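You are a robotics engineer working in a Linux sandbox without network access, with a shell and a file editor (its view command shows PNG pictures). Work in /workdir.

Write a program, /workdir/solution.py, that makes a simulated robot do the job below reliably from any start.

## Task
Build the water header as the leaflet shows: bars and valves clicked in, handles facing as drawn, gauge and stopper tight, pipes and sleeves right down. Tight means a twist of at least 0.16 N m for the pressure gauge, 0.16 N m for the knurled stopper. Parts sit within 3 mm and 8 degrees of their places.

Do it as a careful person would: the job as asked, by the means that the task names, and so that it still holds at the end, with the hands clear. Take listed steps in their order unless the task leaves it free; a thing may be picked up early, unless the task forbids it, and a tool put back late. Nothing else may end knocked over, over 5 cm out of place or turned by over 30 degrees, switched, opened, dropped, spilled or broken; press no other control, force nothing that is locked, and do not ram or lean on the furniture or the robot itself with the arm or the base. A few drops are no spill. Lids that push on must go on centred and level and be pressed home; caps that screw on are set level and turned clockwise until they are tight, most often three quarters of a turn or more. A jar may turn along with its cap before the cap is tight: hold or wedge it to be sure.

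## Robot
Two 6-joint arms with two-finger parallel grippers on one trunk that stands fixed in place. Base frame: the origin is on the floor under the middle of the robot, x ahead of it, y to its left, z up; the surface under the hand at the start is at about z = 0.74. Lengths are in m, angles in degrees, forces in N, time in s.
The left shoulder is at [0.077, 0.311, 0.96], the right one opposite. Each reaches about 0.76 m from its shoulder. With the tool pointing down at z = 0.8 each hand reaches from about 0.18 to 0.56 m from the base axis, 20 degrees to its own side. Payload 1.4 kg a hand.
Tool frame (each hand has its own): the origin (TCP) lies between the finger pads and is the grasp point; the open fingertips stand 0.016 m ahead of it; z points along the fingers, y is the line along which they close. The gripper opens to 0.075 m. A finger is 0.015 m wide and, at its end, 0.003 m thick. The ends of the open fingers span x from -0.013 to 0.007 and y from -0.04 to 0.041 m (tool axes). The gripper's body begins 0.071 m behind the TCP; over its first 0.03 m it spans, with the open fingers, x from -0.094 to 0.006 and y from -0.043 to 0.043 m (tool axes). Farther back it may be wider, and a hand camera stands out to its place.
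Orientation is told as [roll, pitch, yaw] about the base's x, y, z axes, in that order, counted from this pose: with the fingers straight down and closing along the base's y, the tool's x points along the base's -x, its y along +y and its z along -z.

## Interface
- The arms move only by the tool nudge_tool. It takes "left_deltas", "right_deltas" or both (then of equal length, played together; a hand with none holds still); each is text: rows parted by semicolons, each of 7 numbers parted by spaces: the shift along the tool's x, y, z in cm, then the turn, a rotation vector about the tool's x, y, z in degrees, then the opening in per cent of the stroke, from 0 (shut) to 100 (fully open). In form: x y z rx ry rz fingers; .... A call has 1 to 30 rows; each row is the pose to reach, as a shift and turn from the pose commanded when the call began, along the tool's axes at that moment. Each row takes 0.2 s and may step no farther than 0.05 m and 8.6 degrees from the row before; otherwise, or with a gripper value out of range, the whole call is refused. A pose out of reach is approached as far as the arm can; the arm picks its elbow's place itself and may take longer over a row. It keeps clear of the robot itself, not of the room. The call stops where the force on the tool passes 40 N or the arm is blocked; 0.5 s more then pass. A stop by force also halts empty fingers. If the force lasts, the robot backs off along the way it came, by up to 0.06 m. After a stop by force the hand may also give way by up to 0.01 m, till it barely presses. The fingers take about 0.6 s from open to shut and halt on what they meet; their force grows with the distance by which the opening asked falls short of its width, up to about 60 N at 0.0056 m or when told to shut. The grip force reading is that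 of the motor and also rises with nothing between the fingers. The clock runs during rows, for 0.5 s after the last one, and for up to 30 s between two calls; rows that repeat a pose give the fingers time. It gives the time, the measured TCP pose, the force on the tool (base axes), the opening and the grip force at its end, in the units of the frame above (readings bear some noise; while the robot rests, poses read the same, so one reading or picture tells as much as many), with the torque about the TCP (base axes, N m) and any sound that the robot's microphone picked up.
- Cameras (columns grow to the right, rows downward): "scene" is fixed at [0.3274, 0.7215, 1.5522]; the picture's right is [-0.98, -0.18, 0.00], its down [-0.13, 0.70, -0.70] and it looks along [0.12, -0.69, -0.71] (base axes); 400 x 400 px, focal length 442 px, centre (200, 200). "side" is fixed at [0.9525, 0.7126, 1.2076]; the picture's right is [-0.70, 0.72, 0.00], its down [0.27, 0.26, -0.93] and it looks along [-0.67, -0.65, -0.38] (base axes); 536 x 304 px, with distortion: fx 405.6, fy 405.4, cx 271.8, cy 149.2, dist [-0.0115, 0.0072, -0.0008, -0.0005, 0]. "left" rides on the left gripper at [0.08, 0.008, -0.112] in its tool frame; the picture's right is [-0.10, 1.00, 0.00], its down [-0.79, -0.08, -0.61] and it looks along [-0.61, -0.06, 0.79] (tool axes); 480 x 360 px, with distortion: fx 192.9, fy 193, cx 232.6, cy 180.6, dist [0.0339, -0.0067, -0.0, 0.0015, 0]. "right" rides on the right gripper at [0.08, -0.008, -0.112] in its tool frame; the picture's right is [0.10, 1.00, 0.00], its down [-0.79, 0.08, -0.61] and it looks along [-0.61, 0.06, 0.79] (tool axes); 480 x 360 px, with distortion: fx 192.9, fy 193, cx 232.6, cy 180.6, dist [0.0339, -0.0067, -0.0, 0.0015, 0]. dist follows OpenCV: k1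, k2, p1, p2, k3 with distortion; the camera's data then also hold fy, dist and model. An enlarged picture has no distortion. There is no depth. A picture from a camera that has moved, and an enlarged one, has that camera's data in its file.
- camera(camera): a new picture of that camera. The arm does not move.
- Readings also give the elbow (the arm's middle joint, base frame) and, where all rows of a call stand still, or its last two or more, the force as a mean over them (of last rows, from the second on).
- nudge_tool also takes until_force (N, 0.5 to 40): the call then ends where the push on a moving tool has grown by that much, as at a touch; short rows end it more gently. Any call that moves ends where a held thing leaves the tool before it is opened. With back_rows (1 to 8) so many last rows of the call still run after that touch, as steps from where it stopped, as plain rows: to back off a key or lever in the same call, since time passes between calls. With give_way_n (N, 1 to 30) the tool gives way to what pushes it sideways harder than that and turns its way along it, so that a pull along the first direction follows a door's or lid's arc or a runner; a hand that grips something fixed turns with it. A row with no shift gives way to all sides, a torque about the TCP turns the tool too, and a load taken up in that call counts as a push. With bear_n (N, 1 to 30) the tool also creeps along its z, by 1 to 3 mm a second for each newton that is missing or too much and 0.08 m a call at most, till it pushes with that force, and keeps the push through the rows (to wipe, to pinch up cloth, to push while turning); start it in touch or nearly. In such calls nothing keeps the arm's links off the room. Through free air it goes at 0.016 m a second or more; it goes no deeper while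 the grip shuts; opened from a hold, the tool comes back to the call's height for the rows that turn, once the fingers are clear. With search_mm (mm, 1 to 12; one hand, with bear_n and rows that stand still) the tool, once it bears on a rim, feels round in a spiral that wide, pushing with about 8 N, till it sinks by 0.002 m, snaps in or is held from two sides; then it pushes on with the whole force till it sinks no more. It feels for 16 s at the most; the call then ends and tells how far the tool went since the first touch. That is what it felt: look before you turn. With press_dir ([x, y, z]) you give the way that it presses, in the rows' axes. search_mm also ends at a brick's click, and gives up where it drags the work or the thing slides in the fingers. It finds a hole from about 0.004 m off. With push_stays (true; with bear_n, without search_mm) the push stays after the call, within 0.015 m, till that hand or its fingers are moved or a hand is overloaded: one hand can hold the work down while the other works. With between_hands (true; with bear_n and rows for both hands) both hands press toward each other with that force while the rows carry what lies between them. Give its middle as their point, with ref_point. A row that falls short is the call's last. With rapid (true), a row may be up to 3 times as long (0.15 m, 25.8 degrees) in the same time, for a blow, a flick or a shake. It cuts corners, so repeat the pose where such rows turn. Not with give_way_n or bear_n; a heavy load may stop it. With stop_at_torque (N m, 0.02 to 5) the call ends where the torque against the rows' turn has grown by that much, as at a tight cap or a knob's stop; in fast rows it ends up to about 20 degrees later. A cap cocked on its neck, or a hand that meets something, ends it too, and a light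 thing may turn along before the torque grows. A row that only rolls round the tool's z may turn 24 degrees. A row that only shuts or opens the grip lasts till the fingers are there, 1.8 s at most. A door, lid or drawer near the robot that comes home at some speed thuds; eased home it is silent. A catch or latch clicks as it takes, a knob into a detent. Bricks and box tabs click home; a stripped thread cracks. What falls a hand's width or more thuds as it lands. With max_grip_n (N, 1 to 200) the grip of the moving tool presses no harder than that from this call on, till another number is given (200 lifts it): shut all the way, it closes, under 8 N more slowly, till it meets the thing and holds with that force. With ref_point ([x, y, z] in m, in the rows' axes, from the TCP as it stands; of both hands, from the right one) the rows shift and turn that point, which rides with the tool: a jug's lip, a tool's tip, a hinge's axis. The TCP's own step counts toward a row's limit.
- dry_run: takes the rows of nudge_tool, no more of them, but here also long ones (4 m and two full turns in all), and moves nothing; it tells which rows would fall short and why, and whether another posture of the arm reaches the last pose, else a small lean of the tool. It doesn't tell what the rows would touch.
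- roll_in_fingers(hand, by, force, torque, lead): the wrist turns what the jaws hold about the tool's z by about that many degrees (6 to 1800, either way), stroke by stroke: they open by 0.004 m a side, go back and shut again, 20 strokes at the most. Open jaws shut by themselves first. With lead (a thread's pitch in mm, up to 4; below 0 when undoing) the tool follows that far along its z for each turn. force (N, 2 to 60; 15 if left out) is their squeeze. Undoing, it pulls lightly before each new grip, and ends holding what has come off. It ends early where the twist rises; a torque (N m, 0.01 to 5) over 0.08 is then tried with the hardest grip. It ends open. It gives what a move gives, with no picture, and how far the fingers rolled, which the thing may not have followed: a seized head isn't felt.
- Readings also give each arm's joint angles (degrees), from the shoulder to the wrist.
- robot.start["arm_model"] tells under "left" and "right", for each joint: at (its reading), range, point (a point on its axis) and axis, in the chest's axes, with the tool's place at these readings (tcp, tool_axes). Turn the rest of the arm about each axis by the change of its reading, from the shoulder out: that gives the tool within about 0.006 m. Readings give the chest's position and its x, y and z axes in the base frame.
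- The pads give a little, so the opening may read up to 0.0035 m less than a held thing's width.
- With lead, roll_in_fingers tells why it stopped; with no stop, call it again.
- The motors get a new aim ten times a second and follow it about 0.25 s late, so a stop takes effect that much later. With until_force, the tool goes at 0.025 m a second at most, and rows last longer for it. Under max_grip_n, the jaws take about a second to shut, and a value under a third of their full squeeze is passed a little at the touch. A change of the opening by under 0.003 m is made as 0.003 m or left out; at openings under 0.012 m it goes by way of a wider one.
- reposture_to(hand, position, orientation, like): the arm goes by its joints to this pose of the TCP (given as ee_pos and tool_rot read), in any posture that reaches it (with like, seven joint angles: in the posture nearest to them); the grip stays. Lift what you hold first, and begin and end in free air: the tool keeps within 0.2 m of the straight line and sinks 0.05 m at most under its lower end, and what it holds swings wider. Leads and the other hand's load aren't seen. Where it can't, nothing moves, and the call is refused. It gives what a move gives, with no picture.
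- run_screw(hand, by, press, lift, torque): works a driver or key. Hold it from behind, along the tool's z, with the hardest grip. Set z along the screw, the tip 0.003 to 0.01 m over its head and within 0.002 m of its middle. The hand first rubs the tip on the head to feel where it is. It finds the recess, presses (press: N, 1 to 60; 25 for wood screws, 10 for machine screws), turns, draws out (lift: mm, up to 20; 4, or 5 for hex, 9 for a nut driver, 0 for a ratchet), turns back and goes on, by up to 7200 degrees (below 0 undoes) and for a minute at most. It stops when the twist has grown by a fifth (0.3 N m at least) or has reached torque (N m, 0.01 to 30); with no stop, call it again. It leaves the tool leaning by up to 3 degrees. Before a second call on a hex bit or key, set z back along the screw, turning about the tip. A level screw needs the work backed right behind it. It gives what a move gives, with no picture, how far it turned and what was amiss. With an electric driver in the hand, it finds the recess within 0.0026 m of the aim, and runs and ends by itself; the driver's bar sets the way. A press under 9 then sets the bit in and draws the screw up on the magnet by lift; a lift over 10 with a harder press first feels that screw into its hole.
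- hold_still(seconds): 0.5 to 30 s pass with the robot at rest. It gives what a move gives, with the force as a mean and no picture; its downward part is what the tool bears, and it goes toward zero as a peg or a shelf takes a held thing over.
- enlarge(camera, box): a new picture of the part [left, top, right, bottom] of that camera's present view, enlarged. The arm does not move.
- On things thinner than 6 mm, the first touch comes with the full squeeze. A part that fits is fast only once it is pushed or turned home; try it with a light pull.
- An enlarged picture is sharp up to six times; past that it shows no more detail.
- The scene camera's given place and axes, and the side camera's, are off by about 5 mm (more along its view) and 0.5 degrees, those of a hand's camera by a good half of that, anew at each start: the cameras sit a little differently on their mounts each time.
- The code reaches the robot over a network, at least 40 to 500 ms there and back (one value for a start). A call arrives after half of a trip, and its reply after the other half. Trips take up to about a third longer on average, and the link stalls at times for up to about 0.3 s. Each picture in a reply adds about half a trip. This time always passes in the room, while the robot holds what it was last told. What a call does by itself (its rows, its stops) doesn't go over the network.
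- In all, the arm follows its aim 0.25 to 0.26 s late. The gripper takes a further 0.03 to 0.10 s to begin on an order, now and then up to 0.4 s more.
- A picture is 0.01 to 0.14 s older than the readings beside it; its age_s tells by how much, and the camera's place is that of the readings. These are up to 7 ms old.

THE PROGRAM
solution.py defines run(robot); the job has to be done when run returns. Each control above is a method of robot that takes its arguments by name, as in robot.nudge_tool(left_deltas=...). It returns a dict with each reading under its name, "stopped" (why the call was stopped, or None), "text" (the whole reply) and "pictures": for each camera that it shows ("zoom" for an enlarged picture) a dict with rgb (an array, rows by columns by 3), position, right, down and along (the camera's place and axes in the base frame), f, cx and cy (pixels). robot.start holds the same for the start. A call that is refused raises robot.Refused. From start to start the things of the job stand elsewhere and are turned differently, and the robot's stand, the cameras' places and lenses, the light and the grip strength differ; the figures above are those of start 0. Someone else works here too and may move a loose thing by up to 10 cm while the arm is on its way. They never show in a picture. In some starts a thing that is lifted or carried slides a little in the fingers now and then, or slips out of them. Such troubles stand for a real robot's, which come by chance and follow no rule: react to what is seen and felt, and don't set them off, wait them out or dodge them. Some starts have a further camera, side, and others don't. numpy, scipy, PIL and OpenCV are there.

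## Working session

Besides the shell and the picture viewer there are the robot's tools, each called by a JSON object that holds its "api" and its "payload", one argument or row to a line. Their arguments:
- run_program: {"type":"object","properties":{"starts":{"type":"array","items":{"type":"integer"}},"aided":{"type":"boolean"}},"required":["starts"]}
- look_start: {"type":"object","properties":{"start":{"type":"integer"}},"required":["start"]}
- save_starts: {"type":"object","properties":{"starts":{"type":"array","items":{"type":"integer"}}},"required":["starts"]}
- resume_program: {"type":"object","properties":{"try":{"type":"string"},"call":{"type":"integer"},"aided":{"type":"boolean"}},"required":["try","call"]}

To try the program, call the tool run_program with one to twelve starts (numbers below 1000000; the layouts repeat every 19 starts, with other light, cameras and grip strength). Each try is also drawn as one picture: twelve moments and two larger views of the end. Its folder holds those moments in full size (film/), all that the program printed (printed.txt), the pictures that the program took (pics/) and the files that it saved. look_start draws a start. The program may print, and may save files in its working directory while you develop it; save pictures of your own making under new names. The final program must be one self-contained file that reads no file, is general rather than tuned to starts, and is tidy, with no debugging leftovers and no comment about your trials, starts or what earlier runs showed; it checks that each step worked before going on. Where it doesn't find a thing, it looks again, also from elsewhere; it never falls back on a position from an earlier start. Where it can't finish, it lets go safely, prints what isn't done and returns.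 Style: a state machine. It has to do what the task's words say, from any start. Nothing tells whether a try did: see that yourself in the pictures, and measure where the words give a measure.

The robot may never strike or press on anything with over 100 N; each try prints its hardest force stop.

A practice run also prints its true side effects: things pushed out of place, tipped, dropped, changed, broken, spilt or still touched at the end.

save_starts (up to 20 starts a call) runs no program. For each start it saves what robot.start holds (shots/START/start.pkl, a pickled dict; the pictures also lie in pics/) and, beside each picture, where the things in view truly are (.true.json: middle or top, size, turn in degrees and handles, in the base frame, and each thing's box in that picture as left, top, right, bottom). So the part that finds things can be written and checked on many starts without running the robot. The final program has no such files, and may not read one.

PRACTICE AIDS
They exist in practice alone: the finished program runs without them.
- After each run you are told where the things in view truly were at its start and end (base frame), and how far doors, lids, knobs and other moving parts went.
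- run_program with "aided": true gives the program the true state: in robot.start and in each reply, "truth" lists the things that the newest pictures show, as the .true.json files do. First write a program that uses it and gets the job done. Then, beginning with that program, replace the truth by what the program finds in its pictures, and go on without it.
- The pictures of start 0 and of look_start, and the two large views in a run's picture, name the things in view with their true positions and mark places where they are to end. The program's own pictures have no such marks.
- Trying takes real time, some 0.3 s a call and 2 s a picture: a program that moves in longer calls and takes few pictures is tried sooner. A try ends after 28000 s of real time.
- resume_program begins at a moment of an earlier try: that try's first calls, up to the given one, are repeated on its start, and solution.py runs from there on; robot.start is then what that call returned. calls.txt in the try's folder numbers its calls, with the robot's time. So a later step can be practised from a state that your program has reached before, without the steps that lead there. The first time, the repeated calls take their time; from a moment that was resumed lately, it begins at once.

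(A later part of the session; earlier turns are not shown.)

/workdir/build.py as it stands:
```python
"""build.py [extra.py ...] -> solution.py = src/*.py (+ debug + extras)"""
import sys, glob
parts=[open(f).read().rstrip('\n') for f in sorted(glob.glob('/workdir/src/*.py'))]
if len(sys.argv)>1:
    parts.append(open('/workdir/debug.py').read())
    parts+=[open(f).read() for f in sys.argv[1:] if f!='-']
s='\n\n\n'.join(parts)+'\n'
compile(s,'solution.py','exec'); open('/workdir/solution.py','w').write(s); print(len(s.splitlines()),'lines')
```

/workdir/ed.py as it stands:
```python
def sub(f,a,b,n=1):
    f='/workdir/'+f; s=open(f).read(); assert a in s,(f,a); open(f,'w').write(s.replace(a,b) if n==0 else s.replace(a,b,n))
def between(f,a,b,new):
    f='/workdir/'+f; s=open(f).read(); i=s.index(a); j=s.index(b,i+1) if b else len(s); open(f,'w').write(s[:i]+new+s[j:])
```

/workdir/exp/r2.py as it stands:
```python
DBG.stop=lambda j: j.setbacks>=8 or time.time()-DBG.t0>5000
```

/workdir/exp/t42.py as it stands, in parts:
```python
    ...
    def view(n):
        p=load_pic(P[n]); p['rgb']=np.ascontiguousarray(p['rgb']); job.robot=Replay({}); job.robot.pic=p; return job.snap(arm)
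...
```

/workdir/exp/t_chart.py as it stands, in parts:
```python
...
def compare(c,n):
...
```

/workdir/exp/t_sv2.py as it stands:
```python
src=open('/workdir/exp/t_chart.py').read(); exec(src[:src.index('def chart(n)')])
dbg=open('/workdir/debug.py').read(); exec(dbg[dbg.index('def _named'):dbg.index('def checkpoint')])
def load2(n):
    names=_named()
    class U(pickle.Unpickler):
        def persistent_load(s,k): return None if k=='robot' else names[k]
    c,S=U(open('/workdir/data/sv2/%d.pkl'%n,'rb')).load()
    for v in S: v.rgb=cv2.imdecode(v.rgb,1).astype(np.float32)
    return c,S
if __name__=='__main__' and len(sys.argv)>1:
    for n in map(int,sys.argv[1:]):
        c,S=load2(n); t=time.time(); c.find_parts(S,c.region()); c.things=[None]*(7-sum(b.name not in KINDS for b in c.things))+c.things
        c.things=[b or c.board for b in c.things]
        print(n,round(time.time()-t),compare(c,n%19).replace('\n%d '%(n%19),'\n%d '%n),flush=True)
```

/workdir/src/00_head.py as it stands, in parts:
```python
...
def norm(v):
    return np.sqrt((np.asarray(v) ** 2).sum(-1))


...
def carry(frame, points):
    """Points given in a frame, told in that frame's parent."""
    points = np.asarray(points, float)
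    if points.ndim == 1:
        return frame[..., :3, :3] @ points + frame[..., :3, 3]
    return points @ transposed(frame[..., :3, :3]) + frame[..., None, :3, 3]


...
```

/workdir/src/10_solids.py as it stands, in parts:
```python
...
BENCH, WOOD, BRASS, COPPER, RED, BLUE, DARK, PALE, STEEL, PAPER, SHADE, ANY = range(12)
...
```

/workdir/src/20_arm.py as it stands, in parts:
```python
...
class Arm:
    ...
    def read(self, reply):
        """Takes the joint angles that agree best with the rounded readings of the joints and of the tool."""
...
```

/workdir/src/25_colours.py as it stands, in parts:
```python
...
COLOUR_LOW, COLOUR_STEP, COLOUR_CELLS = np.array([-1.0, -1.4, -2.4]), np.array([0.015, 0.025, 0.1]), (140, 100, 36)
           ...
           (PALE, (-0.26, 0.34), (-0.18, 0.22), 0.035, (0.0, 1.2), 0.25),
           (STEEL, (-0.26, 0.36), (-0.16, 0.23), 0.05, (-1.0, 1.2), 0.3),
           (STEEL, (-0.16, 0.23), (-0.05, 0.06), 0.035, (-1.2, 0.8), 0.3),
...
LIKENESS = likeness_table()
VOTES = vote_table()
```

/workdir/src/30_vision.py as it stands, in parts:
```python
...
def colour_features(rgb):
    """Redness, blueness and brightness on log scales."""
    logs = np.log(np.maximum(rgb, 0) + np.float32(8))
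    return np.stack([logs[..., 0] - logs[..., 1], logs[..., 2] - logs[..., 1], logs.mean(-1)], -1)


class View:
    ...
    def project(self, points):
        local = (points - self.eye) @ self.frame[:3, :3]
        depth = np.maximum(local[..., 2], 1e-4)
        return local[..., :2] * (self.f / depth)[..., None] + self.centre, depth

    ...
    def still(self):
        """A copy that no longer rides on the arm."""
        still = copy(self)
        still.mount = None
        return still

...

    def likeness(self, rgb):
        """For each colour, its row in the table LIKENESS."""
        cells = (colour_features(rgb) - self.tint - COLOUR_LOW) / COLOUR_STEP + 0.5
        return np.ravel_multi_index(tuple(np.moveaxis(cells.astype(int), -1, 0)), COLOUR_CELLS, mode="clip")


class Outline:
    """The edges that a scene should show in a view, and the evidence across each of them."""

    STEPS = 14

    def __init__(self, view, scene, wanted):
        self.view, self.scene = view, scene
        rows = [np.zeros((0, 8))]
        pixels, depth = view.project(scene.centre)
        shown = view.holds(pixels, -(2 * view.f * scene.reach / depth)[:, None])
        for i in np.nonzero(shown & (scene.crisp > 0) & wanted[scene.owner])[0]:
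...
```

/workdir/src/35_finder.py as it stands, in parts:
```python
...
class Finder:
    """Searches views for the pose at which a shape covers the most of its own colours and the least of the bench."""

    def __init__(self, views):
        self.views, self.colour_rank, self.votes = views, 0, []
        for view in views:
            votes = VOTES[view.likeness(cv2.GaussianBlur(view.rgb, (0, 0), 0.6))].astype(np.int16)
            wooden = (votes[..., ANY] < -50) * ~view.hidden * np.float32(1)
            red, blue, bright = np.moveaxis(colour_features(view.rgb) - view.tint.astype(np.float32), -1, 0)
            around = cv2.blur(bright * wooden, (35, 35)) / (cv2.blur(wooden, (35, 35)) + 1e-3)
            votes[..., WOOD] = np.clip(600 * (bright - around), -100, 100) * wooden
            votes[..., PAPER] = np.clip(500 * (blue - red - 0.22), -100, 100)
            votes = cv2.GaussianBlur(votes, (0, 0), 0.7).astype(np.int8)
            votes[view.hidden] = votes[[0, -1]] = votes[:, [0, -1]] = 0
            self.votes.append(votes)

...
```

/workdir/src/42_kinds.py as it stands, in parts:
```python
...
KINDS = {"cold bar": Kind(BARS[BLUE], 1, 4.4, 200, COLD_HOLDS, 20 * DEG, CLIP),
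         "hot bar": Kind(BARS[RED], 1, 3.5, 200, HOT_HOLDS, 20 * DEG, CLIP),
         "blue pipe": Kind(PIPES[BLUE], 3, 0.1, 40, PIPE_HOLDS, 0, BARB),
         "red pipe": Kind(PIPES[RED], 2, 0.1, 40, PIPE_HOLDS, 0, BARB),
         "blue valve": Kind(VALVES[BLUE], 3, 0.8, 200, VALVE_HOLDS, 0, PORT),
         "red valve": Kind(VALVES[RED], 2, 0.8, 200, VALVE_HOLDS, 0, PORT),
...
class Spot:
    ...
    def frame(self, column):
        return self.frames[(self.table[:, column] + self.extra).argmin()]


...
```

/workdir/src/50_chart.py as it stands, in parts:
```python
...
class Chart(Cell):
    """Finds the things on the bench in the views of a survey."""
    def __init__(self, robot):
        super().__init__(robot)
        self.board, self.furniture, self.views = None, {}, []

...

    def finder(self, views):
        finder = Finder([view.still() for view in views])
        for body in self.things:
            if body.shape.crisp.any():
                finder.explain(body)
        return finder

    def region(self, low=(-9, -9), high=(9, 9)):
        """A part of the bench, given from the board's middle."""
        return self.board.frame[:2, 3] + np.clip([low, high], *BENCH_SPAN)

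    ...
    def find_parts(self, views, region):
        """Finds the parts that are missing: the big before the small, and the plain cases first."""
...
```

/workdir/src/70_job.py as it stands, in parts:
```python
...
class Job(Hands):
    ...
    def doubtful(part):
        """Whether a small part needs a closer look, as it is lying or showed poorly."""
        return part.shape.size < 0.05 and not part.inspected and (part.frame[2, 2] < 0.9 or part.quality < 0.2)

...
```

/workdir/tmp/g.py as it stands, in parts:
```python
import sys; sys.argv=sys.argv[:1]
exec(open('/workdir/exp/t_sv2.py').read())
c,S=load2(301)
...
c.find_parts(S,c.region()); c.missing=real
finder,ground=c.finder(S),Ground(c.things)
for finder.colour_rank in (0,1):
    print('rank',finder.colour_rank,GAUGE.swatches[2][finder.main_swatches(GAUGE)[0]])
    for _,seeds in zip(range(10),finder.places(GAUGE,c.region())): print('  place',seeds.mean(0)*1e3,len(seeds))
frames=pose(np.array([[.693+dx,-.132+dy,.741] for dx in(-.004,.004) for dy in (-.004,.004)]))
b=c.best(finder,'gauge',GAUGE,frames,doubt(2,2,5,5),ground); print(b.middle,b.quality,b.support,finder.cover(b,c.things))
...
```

```bash
cd /workdir; cat > tmp/e.py <<'EOF'
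from ed import *
sub('src/30_vision.py','''    def likeness(self, rgb):
        """For each colour, its row in the table LIKENESS."""
        cells = (colour_features(rgb) - self.tint - COLOUR_LOW) / COLOUR_STEP + 0.5
''','''    def likeness(self, rgb, shade=0):
        """For each colour, its row in the table LIKENESS."""
        cells = (colour_features(rgb) - self.tint - shade - COLOUR_LOW) / COLOUR_STEP + 0.5
''')
sub('src/30_vision.py','''

class Outline:''','''
    def shade(self):
        """For each pixel, how far shadow has changed the colour of the ground around it."""
        ground = np.float32(VOTES[self.likeness(self.rgb), ANY] < -35)[..., None] * ~self.hidden[..., None]
        colours, window = colour_features(self.rgb) - self.tint.astype(np.float32), (int(self.f / 5),) * 2
        return cv2.blur(colours * ground * (colours[..., 2:] < -0.2), window) / (cv2.blur(ground, window)[..., None] + 0.05)


class Outline:''')
sub('src/35_finder.py','''    def __init__(self, views):
        self.views, self.colour_rank''','''    def __init__(self, views, shady=False):
        self.views, self.colour_rank''')
sub('src/35_finder.py','VOTES[view.likeness(cv2.GaussianBlur(view.rgb, (0, 0), 0.6))]','VOTES[view.likeness(cv2.GaussianBlur(view.rgb, (0, 0), 0.6), view.shade() if shady else 0)]')
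sub('src/50_chart.py','''    def finder(self, views):
        finder = Finder([view.still() for view in views])''','''    def finder(self, views, shady=False):
        finder = Finder([view.still() for view in views], shady)''')
EOF
PYTHONPATH=. python tmp/e.py; sed -i 's/finder,ground=c.finder(S),/finder,ground=c.finder(S,True),/; s/zip(range(10)/zip(range(3)/' tmp/g.py; python tmp/g.py | head -9
cat > tmp/q.py <<'EOF'
import sys; A=list(map(int,sys.argv[1:])); sys.argv=sys.argv[:1]
exec(open('/workdir/exp/t_sv2.py').read())
Chart.finder.__defaults__=(True,)
_f=Chart.finder; Chart.finder=lambda s,v,shady=True:_f(s,v,True)
for n in A:
    c,S=load2(n); t=time.time(); c.find_parts(S,c.region()); c.things=[c.board]*(7-sum(b.name not in KINDS for b in c.things))+c.things
    print(n,round(time.time()-t),compare(c,n%19).replace('\n%d '%(n%19),'\n%d '%n),flush=True)
EOF
./T tmp/q.py 301 358 377 $(seq 400 408) | cut -c1-200
```

```text
rank 0 7
  place [425.86  75.77 754.75] 86
  place [565.59 612.81 752.79] 25
  place [626.72 657.88 746.62] 20
rank 1 6
  place [ 686.37 -130.03  760.76] 1529
  place [285.62 289.16 753.54] 53
  place [ 704.28 -144.06  749.92] 151
[ 0.69 -0.13  0.76] -0.04766937230968559 0.5006570516846235 (np.float64(-358.3229999999999), np.float64(3448.1999999999994))
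301 37 ba33 ba29 pi60 pi58 pi32 pi29 va37 va35 va31 va26 st31 va28 sl29 sl27 sl26 sl23 sl20 pi17
301      MISSING ['gauge'] 
358 24 ba48 ba44 pi62 pi59 pi46 pi42 pi40 ga51 st58 va38 va35 va33 va25 sl31 va26 sl25 sl26 sl18 sl11
358      MISSING [] sleeve e2 dz2 tilt 72/90 q0.26
377 23 ba38 ba38 pi61 pi61 pi46 pi43 pi37 ga50 st52 va36 va35 va32 va25 sl32 va26 sl23 sl22 sl23 sl22
377      MISSING [] 
400 24 ba32 ba32 pi64 pi60 pi49 pi47 pi44 ga51 va45 va36 va32 va31 st43 va27 sl35 sl36 sl29 sl21 sl16
400      MISSING [] 
401 23 ba50 ba49 pi72 pi63 pi56 pi55 pi60 ga56 va40 va46 st60 va41 va44 va35 sl34 sl32 sl29 sl26 sl18
401      MISSING [] 
402 21 ba43 ba44 pi67 pi64 pi56 pi51 pi49 va47 ga46 va42 va38 va35 va35 sl28 sl32 sl29 sl25 sl27 st17
402      MISSING [] 
403 18 ba52 ba47 pi69 pi71 pi59 pi55 pi52 ga52 st64 va46 va43 va39 va39 va35 sl32 sl29 sl27 sl27 sl25
403      MISSING [] 
404 32 ba48 ba46 pi69 pi65 pi55 pi56 pi50 ga40 va37 va32 va29 va28 sl26 st31 sl20 sl20 sl19 sl23 va25
404      MISSING [] 
405 21 ba39 ba36 pi65 pi62 pi43 pi46 pi46 ga53 va46 va35 va38 va33 va36 sl36 st34 sl22 sl22 sl23 sl18
405      MISSING [] 
406 25 ba39 ba32 pi61 pi57 pi47 pi46 pi45 ga35 va42 va37 va35 va29 st39 sl37 sl31 va20 sl22 sl23 sl24
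406      MISSING [] sleeve e1 dz2 tilt 87/0 q0.24
407 20 ba48 ba40 pi62 pi64 pi50 pi48 pi45 ga50 va41 va37 va36 st47 sl41 va27 va27 sl37 sl36 sl36 sl33
407      MISSING [] 
408 20 ba42 ba42 pi63 pi62 pi54 pi58 pi50 ga51 st58 va33 va37 va38 va33 va30 sl29 sl27 sl26 sl15 sl14
408      MISSING [] 
```

```bash
cd /workdir; cat >> tmp/g.py <<'EOF'
for v in vs:
    p=v.project(carry(b.frame,np.array([0,0,.042])))[0].round().astype(int); print(v.shade()[p[1],p[0]], finder.votes[finder.views.index(v)][p[1],p[0]])
EOF
python tmp/g.py | tail -6
```

```text
[ 0.02 -0.03 -0.16] [ 28   7 -97 -98 -95 -98 -93 -97   9 -67 -91 -69]
[ 0.03 -0.05 -0.31] [ 24  62 -93 -93 -91 -92 -79 -82  32 -32 -89 -63]
[ 0.02 -0.04 -0.19] [ 27  20 -97 -97 -90 -96 -83 -95  26 -70 -88 -67]
[ 0.06 -0.06 -0.46] [-29   0 -30 -30 -29 -26 -29  71  98  44 -30   0]
[ 0.03 -0.04 -0.3 ] [-26   0 -33 -33 -32 -31 -31  74  96  45 -33  -3]
[ 0.03 -0.03 -0.25] [-29   0 -30 -30 -29 -22 -27  27  98  93 -30   0]
```

View /workdir/tmp/m.png

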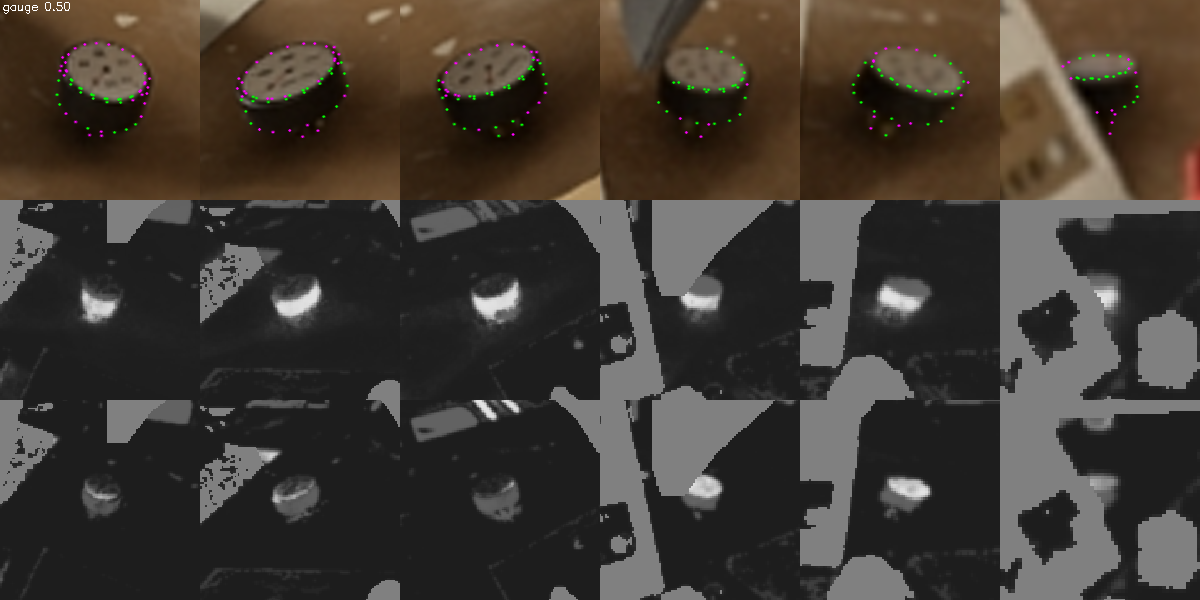

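```bash
cd /workdir; cat > tmp/e.py <<'EOF'
from ed import *
between('src/30_vision.py','    def shade(self):','class Outline:','''    def shade(self):
        """For each pixel, how far the colour of the bare bench around it differs from the usual one."""
        colours, window = colour_features(self.rgb) - self.tint.astype(np.float32), (int(self.f / 3),) * 2
        bare = LIKENESS[self.likeness(self.rgb), BENCH] * ~self.hidden * (colours[..., 2] < 0)
        return cv2.blur(colours * bare[..., None], window) / (cv2.blur(bare, window)[..., None] + 0.05)


''')
EOF
PYTHONPATH=. python tmp/e.py; python tmp/g.py | grep -v "|"; ./T tmp/q.py 301 358 377 $(seq 400 408) | cut -c1-200
```

```text
rank 0 7
  place [ 687.71 -136.42  776.85] 128
  place [564.22 610.52 755.39] 46
  place [423.56  75.74 755.82] 11
rank 1 6
  place [ 687.13 -130.55  760.35] 2222
  place [ 708.55 -142.35  747.79] 160
  place [285.99 288.4  756.89] 56
[ 0.69 -0.13  0.76] 0.09980313205968692 0.5060542678876505 (np.float64(742.6779999999998), np.float64(3440.8999999999996))
[ 0.08 -0.12 -0.37] [  5 -31 -70 -70 -69 -69 -63 -33  55 -67 -69 -40]
[ 0.05 -0.07 -0.39] [ 14  29 -81 -81 -79 -80 -71 -59  47 -32 -79 -51]
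[ 0.05 -0.08 -0.32] [ 26  30 -95 -95 -92 -95 -82 -88  24 -70 -92 -66]
[ 0.05 -0.05 -0.39] [-29   0 -30 -30 -30 -27 -29  74  98  44 -30   0]
[ 0.04 -0.04 -0.3 ] [-27   0 -33 -33 -32 -30 -31  82  95  45 -33  -3]
[ 0.02 -0.01 -0.25] [-28   0 -31 -31 -30 -24 -28  26  96  93 -31  -1]
301 35 ba33 ba29 pi60 pi58 pi30 pi27 st54 va38 va36 va33 va26 va27 sl30 sl25 sl23 sl21 pi16 sl13 ga10
301      MISSING [] sleeve e5 dz2 tilt 0/90 q0.13
358 23 ba49 ba43 pi62 pi59 pi46 pi40 pi36 ga53 st58 va38 va35 va33 va25 sl35 va26 sl24 sl21 sl16
358      MISSING ['sleeve'] sleeve e2 dz1 tilt 72/90 q0.21
377 22 ba39 ba38 pi61 pi60 pi45 pi41 pi34 ga52 va36 st51 va35 va31 sl35 va25 va24 sl20 sl20 sl19 sl18
377      MISSING [] sleeve e2 dz1 tilt 74/90 q0.18
400 20 ba33 ba32 pi65 pi59 pi48 pi46 pi43 ga51 va45 va36 va32 va32 st44 va27 sl32 sl32 sl26 sl17 sl15
400      MISSING [] sleeve e4 dz1 tilt 17/90 q0.15
401 24 ba50 ba49 pi72 pi62 pi56 pi55 pi59 ga55 va40 va47 st59 va40 va44 va35 sl33 sl31 sl26 sl23 sl16
401      MISSING [] 
402 25 ba43 ba44 pi67 pi63 pi54 pi50 pi48 va47 va42 ga45 va37 va37 va35 sl29 sl27 sl27 sl22 sl24 st17
402      MISSING [] 
403 20 ba52 ba47 pi68 pi70 pi58 pi53 pi49 ga54 st63 va46 va42 va38 va35 va38 sl37 sl30 sl26 sl23 sl23
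403      MISSING [] 
404 25 ba47 ba47 pi68 pi65 pi55 pi54 pi48 ga41 va37 va32 va28 va27 va24 sl29 st32 sl23 sl17 sl17 sl16
404      MISSING [] 
405 22 ba38 ba37 pi65 pi61 pi41 pi45 pi44 ga56 va46 va36 va39 va33 st46 va36 sl34 sl22 sl20 sl17 sl15
405      MISSING [] 
406 21 ba39 ba33 pi60 pi57 pi47 pi44 pi43 ga35 va41 va36 va35 va29 st39 sl33 va20 sl26 sl19 sl18 sl18
406      MISSING [] 
407 19 ba48 ba40 pi62 pi64 pi48 pi45 pi42 ga46 va41 va37 va36 st46 sl43 va27 sl35 sl35 va23 sl34 sl32
407      MISSING [] 
408 23 ba43 ba42 pi63 pi61 pi53 pi57 pi48 ga46 st57 va33 va37 va38 va33 va29 sl28 sl26 sl23 sl14 sl12
408      MISSING [] 
```

```bash
cd /workdir; cp bak/053/30_vision.py bak/053/35_finder.py bak/053/50_chart.py src/; cat > tmp/e.py <<'EOF'
from ed import *
between('src/35_finder.py','    def __init__(self, views):','    def explain','''    def __init__(self, views):
        self.views, self.colour_rank, self.votes = views, 0, [self.ballot(view) for view in views]

    @staticmethod
    def ballot(view):
        """Each pixel's vote for each material; wood, and a dial in shadow, are told from the ground around them."""
        def over_ground(values, window):
            return values - cv2.blur(values * wooden, (window, window)) / (cv2.blur(wooden, (window, window)) + 1e-3)

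        votes = VOTES[view.likeness(cv2.GaussianBlur(view.rgb, (0, 0), 0.6))].astype(np.int16)
        wooden = (votes[..., ANY] < -50) * ~view.hidden * np.float32(1)
        red, blue, bright = np.moveaxis(colour_features(view.rgb) - view.tint.astype(np.float32), -1, 0)
        paleness = np.minimum(over_ground(blue - red, int(view.f / 3)) - 0.14, over_ground(bright, int(view.f / 3)) + 0.05)
        votes[..., WOOD] = np.clip(600 * over_ground(bright, 35), -100, 100) * wooden
        votes[..., PAPER] = np.clip(500 * (blue - red - 0.22), -100, 100)
        votes[..., PALE] = np.maximum(votes[..., PALE], np.clip(700 * paleness, -100, 70) * wooden - 100 * (1 - wooden))
        votes = cv2.GaussianBlur(votes, (0, 0), 0.7).astype(np.int8)
        votes[view.hidden] = votes[[0, -1]] = votes[:, [0, -1]] = 0
        return votes

''')
EOF
PYTHONPATH=. python tmp/e.py; sed -i 's/c.finder(S,True)/c.finder(S)/; s/v.shade()\[p\[1\],p\[0\]\], //' tmp/g.py; python tmp/g.py | grep -v "|"; ./T exp/t_sv2.py 301 358 377 $(seq 400 408) | cut -c1-200
```

```text
rank 0 7
  place [425.09  74.67 755.26] 83
  place [ 472.72 -406.34  747.09] 43
  place [ 689.14 -134.39  783.45] 159
rank 1 6
  place [ 683.42 -128.88  763.03] 972
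  place [282.4  293.49 757.  ] 112
  place [409.94 435.57 784.27] 139
[ 0.69 -0.13  0.76] 0.18092893947471275 0.5060542678876505 (np.float64(1346.37), np.float64(3440.8999999999996))
[ 29 -15 -98 -99 -94 -99 -93 -19 -13 -67 -81 -69]
[ 22  44 -90 -90 -87 -90 -62  31  37 -32 -55 -61]
[ 29 -30 -98 -99 -93 -99 -89 -20   4 -70 -67 -70]
[ -2   0 -62 -62 -60 -60 -46 -25  53  44 -58 -32]
[  7   0 -73 -73 -72 -72 -62 -36  56  45 -71 -43]
[-27   0 -32 -32 -31 -27 -22  13  93  93 -31  -3]
301 28 ba33 ba30 pi60 pi58 pi32 pi29 st55 va37 va35 va33 va26 va28 sl31 sl29 ga18 sl28 sl25 sl21 pi17
301      MISSING [] sleeve e7 dz3 tilt 0/90 q0.21
358 23 ba48 ba43 pi62 pi59 pi47 pi41 pi40 ga54 st59 va38 va36 va33 va25 va28 sl30 sl27 sl26 sl18 sl12
358      MISSING [] 
377 23 ba39 ba38 pi61 pi61 pi46 pi42 pi37 ga53 st52 va36 va36 va32 va26 sl32 va27 sl24 sl23 sl24 sl24
377      MISSING [] sleeve e2 dz1 tilt 74/90 q0.24
400 19 ba33 ba32 pi64 pi60 pi49 pi47 pi44 ga55 va45 va36 va31 va31 st44 va29 sl36 sl36 sl30 sl19 sl18
400      MISSING [] sleeve e4 dz1 tilt 17/90 q0.18
401 23 ba51 ba49 pi73 pi63 pi54 pi55 pi60 ga59 va40 va47 st60 va41 va44 va35 sl34 sl33 sl29 sl27 sl19
401      MISSING [] 
402 22 ba43 ba44 pi67 pi63 pi56 pi52 pi49 ga54 va47 va42 va38 va37 va35 sl28 sl30 sl31 sl26 sl28 st21
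402      MISSING [] 
403 20 ba52 ba47 pi68 pi71 pi59 pi55 pi52 ga55 st64 va46 va43 va39 va41 va35 sl36 sl33 sl29 sl27 sl26
403      MISSING [] 
404 28 ba48 ba47 pi68 pi65 pi55 pi56 pi49 ga43 va37 va32 va30 va28 va25 sl26 st31 sl21 sl21 sl22 sl24
404      MISSING [] 
405 22 ba39 ba36 pi65 pi61 pi43 pi46 pi47 ga56 va47 va37 va38 st50 va33 va38 sl38 sl24 sl24 sl24 sl19
405      MISSING [] 
406 26 ba39 ba32 pi61 pi57 pi47 pi46 pi45 ga37 va42 va37 va35 va29 st41 sl39 sl33 va21 sl28 sl23 sl20
406      MISSING [] 
407 21 ba47 ba41 pi62 pi64 pi51 pi49 pi45 ga54 va41 va37 va36 st46 sl42 va27 sl39 va26 sl37 sl37 sl34
407      MISSING [] 
408 22 ba43 ba43 pi62 pi62 pi54 pi59 pi50 ga54 st58 va33 va37 va38 va35 va30 sl29 sl28 sl26 sl16 sl14
408      MISSING [] 
```

```bash
cd /workdir; cat > tmp/e.py <<'EOF'
from ed import *
sub('src/25_colours.py','''           (STEEL, (-0.26, 0.36)''','''           (PALE, (-0.18, 0.24), (-0.06, 0.09), 0.025, (-0.4, 0.3), 0.2),
           (STEEL, (-0.26, 0.36)''')
EOF
PYTHONPATH=. python tmp/e.py;  python tmp/g.py | grep -v "|"; cp src/35_finder.py tmp/35_new.py; cp bak/053/35_finder.py src/; echo WITHOUT contrast; python tmp/g.py | grep -v "|"; cp tmp/35_new.py src/35_finder.py
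```

```text
rank 0 7
  place [425.42  75.62 755.17] 119
  place [ 473.19 -405.79  747.28] 49
  place [645.47   8.61 785.95] 17
rank 1 6
  place [ 683.51 -128.87  763.04] 974
  place [282.78 290.92 755.72] 133
  place [412.37 433.51 782.  ] 138
[ 0.69 -0.13  0.76] 0.3328709443305442 0.725710186544657 (np.float64(1743.9569999999999), np.float64(3408.8999999999996))
[ 29 -15 -98 -98 -94 -98 -93 -16 -13 -67 -81 -69]
[ 14  31 -81 -81 -78 -81 -57  22  46 -49 -30 -51]
[ 29 -30 -98 -99 -93 -99 -89 -16   4 -70 -67 -70]
[ -2   0 -62 -62 -60 -60 -46  29  53  44 -58 -32]
[  7   0 -73 -73 -71 -72 -62  53  55  45 -71 -43]
[-27   0 -32 -32 -31 -27 -22  14  93  93 -31  -3]
WITHOUT contrast
rank 0 7
  place [425.49  76.   754.46] 135
  place [542.4  638.62 750.52] 20
  place [423.03 102.69 755.57] 2
rank 1 6
  place [ 683.51 -128.87  763.04] 974
  place [282.78 290.92 755.72] 133
  place [412.37 433.51 782.  ] 138
[ 0.69 -0.13  0.76] 0.21675261819467628 0.725710186544657 (np.float64(1135.597), np.float64(3408.8999999999996))
[ 29 -15 -98 -98 -94 -98 -93 -42 -13 -67 -81 -69]
[ 14  31 -81 -81 -78 -81 -57   4  46 -49 -30 -51]
[ 29 -30 -98 -99 -93 -99 -89 -41   4 -70 -67 -70]
[ -2   0 -62 -62 -60 -60 -46  29  53  44 -58 -32]
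[  7   0 -73 -73 -71 -72 -62  53  55  45 -71 -43]
[-27   0 -32 -32 -31 -27 -22  14  93  93 -31  -3]
```

```bash
cd /workdir; ./T exp/t_sv2.py 301 358 377 $(seq 400 408) | cut -c1-200 | grep -v "MISSING \[\] $"; ./T exp/t_chart.py $(seq 0 18) | cut -c1-200 | grep -v "MISSING \[\] $"
```

```text
301 25 ba33 ba30 pi60 pi57 pi31 pi29 st55 va37 ga33 va36 va34 va27 va28 sl32 sl28 sl28 sl25 sl22 pi18
301      MISSING [] sleeve e5 dz1 tilt 0/90 q0.22
358 24 ba48 ba43 pi62 pi59 pi49 pi42 pi40 ga54 st59 va38 va36 va33 va25 va27 sl30 sl27 sl26 sl18 sl12
358      MISSING [] sleeve e2 dz1 tilt 71/90 q0.26
377 21 ba39 ba38 pi61 pi61 pi46 pi42 pi37 ga54 st52 va36 va36 va31 va25 sl32 va27 sl24 sl23 sl24 sl24
400 17 ba33 ba32 pi65 pi59 pi49 pi47 pi44 ga54 va45 va36 va32 va31 st44 va27 sl36 sl36 sl30 sl19 sl20
401 23 ba51 ba49 pi72 pi63 pi56 pi55 pi60 ga58 va41 va47 st60 va41 va44 va35 sl34 sl33 sl30 sl27 sl25
402 22 ba43 ba44 pi67 pi64 pi56 pi52 pi49 ga55 va47 va42 va38 va37 va35 sl28 sl30 sl31 sl27 sl29 st21
403 19 ba52 ba46 pi68 pi70 pi59 pi55 pi52 ga55 st64 va46 va43 va39 va41 va36 sl33 sl32 sl28 sl27 sl26
404 25 ba48 ba47 pi68 pi65 pi55 pi56 pi49 ga42 va37 va32 va29 va28 va24 sl27 st32 sl21 sl22 sl21 sl20
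405 22 ba39 ba36 pi66 pi61 pi43 pi47 pi47 ga56 va47 va36 va38 st50 va33 va37 sl37 sl24 sl24 sl24 sl19
406 25 ba39 ba32 pi61 pi57 pi47 pi44 pi45 ga38 va42 va36 va35 va29 st41 sl41 sl34 va20 sl23 sl24 sl25
406      MISSING [] sleeve e0 dz2 tilt 87/0 q0.25
407 20 ba47 ba41 pi62 pi64 pi51 pi49 pi45 ga53 va41 va37 va36 st47 sl42 va28 sl39 va26 sl37 sl37 sl34
408 23 ba43 ba43 pi63 pi62 pi54 pi58 pi50 ga53 st58 va33 va38 va35 va33 va34 sl29 sl28 sl26 sl16 sl14
0 32 ba44 ba43 pi62 pi56 pi54 pi51 pi47 ga51 st58 va40 va37 va40 va37 va38 sl31 sl33 sl27 sl28 sl24
1 35 ba38 ba34 pi62 pi58 pi42 pi40 pi37 ga55 va47 va37 va32 va30 va29 sl33 sl32 st27 sl29 sl17 sl17
2 32 ba42 ba35 pi66 pi49 pi55 pi48 pi49 ga57 va47 va37 st59 va40 va43 va34 sl47 sl43 sl43 sl41 sl39
3 33 ba42 ba42 pi62 pi60 pi52 pi43 pi46 va49 ga54 va47 va43 va39 va36 st36 sl32 sl25 sl28 sl27 sl25
4 29 ba46 ba41 pi65 pi66 pi47 pi50 pi44 ga51 st56 va40 va31 va30 va28 va27 sl36 sl34 sl34 sl30 sl29
5 36 ba49 ba49 pi68 pi64 pi60 pi56 pi48 ga46 va50 va40 va39 va36 va35 sl38 sl33 st37 sl31 sl28 sl32
6 28 ba51 ba51 pi69 pi65 pi55 pi56 pi58 ga56 va49 va39 va43 va35 va43 st49 sl40 sl38 sl35 sl35 sl32
7 38 ba39 ba35 pi63 pi57 pi46 pi44 pi38 ga49 va49 va36 va39 sl44 sl38 sl36 sl32 st34 va24 sl29 va35
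8 44 ba31 ba27 pi55 pi53 pi33 pi30 pi21 ga44 va35 va34 st44 va34 va30 va22 sl31 sl33 sl25 sl25 sl26
9 35 ba39 ba39 pi57 pi56 pi37 pi39 pi31 ga50 st56 va35 va31 va29 va24 va23 sl33 sl29 sl31 sl26 sl23
10 27 ba42 ba46 pi67 pi60 pi49 pi52 pi50 ga58 st55 va41 va38 va33 va34 sl35 sl33 sl33 sl33 va27 sl28
10      MISSING [] sleeve e1 dz2 tilt 16/0 q0.28
11 32 ba44 ba42 pi68 pi64 pi54 pi54 pi36 ga53 va45 st57 va39 va41 va37 va32 sl43 sl28 sl27 sl23 sl22
12 33 ba45 ba42 pi62 pi50 pi47 pi44 pi42 ga45 va41 va31 va32 va31 sl42 st40 va26 sl34 sl36 sl35 sl32
13 29 ba44 ba39 pi70 pi69 pi58 pi54 pi56 ga57 va52 va42 va38 va40 va33 st44 sl36 sl36 sl35 sl34 sl23
14 32 ba52 ba51 pi66 pi64 pi53 pi52 pi49 ga58 va52 st69 va52 va49 va41 va40 sl35 sl32 sl34 sl28
14      MISSING ['sleeve'] 
15 33 ba42 ba37 pi66 pi57 pi47 pi40 pi41 ga34 st56 va38 va32 va36 va34 va31 sl38 sl36 sl26 sl23 sl23
16 40 ba39 ba34 pi59 pi60 pi47 pi32 pi25 ga44 st54 va31 va30 va29 sl33 va24 va23 sl24 sl25 sl23 sl20
16      MISSING [] sleeve e2 dz1 tilt 20/90 q0.23
17 39 ba40 ba37 pi64 pi62 pi52 pi46 pi47 ga52 st65 va43 va39 va44 va36 va31 sl34 sl31 sl29 sl29 sl27
18 36 ba30 ba32 pi56 pi51 pi33 pi27 pi28 ga44 va50 va41 va36 va36 va33 sl31 sl35 sl34 sl33 st31 sl25
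```

```bash
cd /workdir; cat > tmp/e.py <<'EOF'
from ed import *
between('src/70_job.py','    @staticmethod\n    def doubtful(part):','    def visit','''    def doubtful(self, part):
        """Whether a small part needs a closer look, as it is lying, showed poorly, or is where the hand has failed."""
        missed = any(norm(tool[:3, 3] - part.middle) < 0.035 for _, tool in self.shunned)
        return part.shape.size < 0.05 and not part.inspected and (missed or part.frame[2, 2] < 0.9 or part.quality < 0.2)

''')
EOF
PYTHONPATH=. python tmp/e.py; OMP_NUM_THREADS=1 python exp/t_mock.py 11 | tail -2; python build.py exp/r2.py; cp -r src bak/056
```

```text
the header is built
11 done 19 setbacks 0 sim 1420 real 81
3194 lines
```

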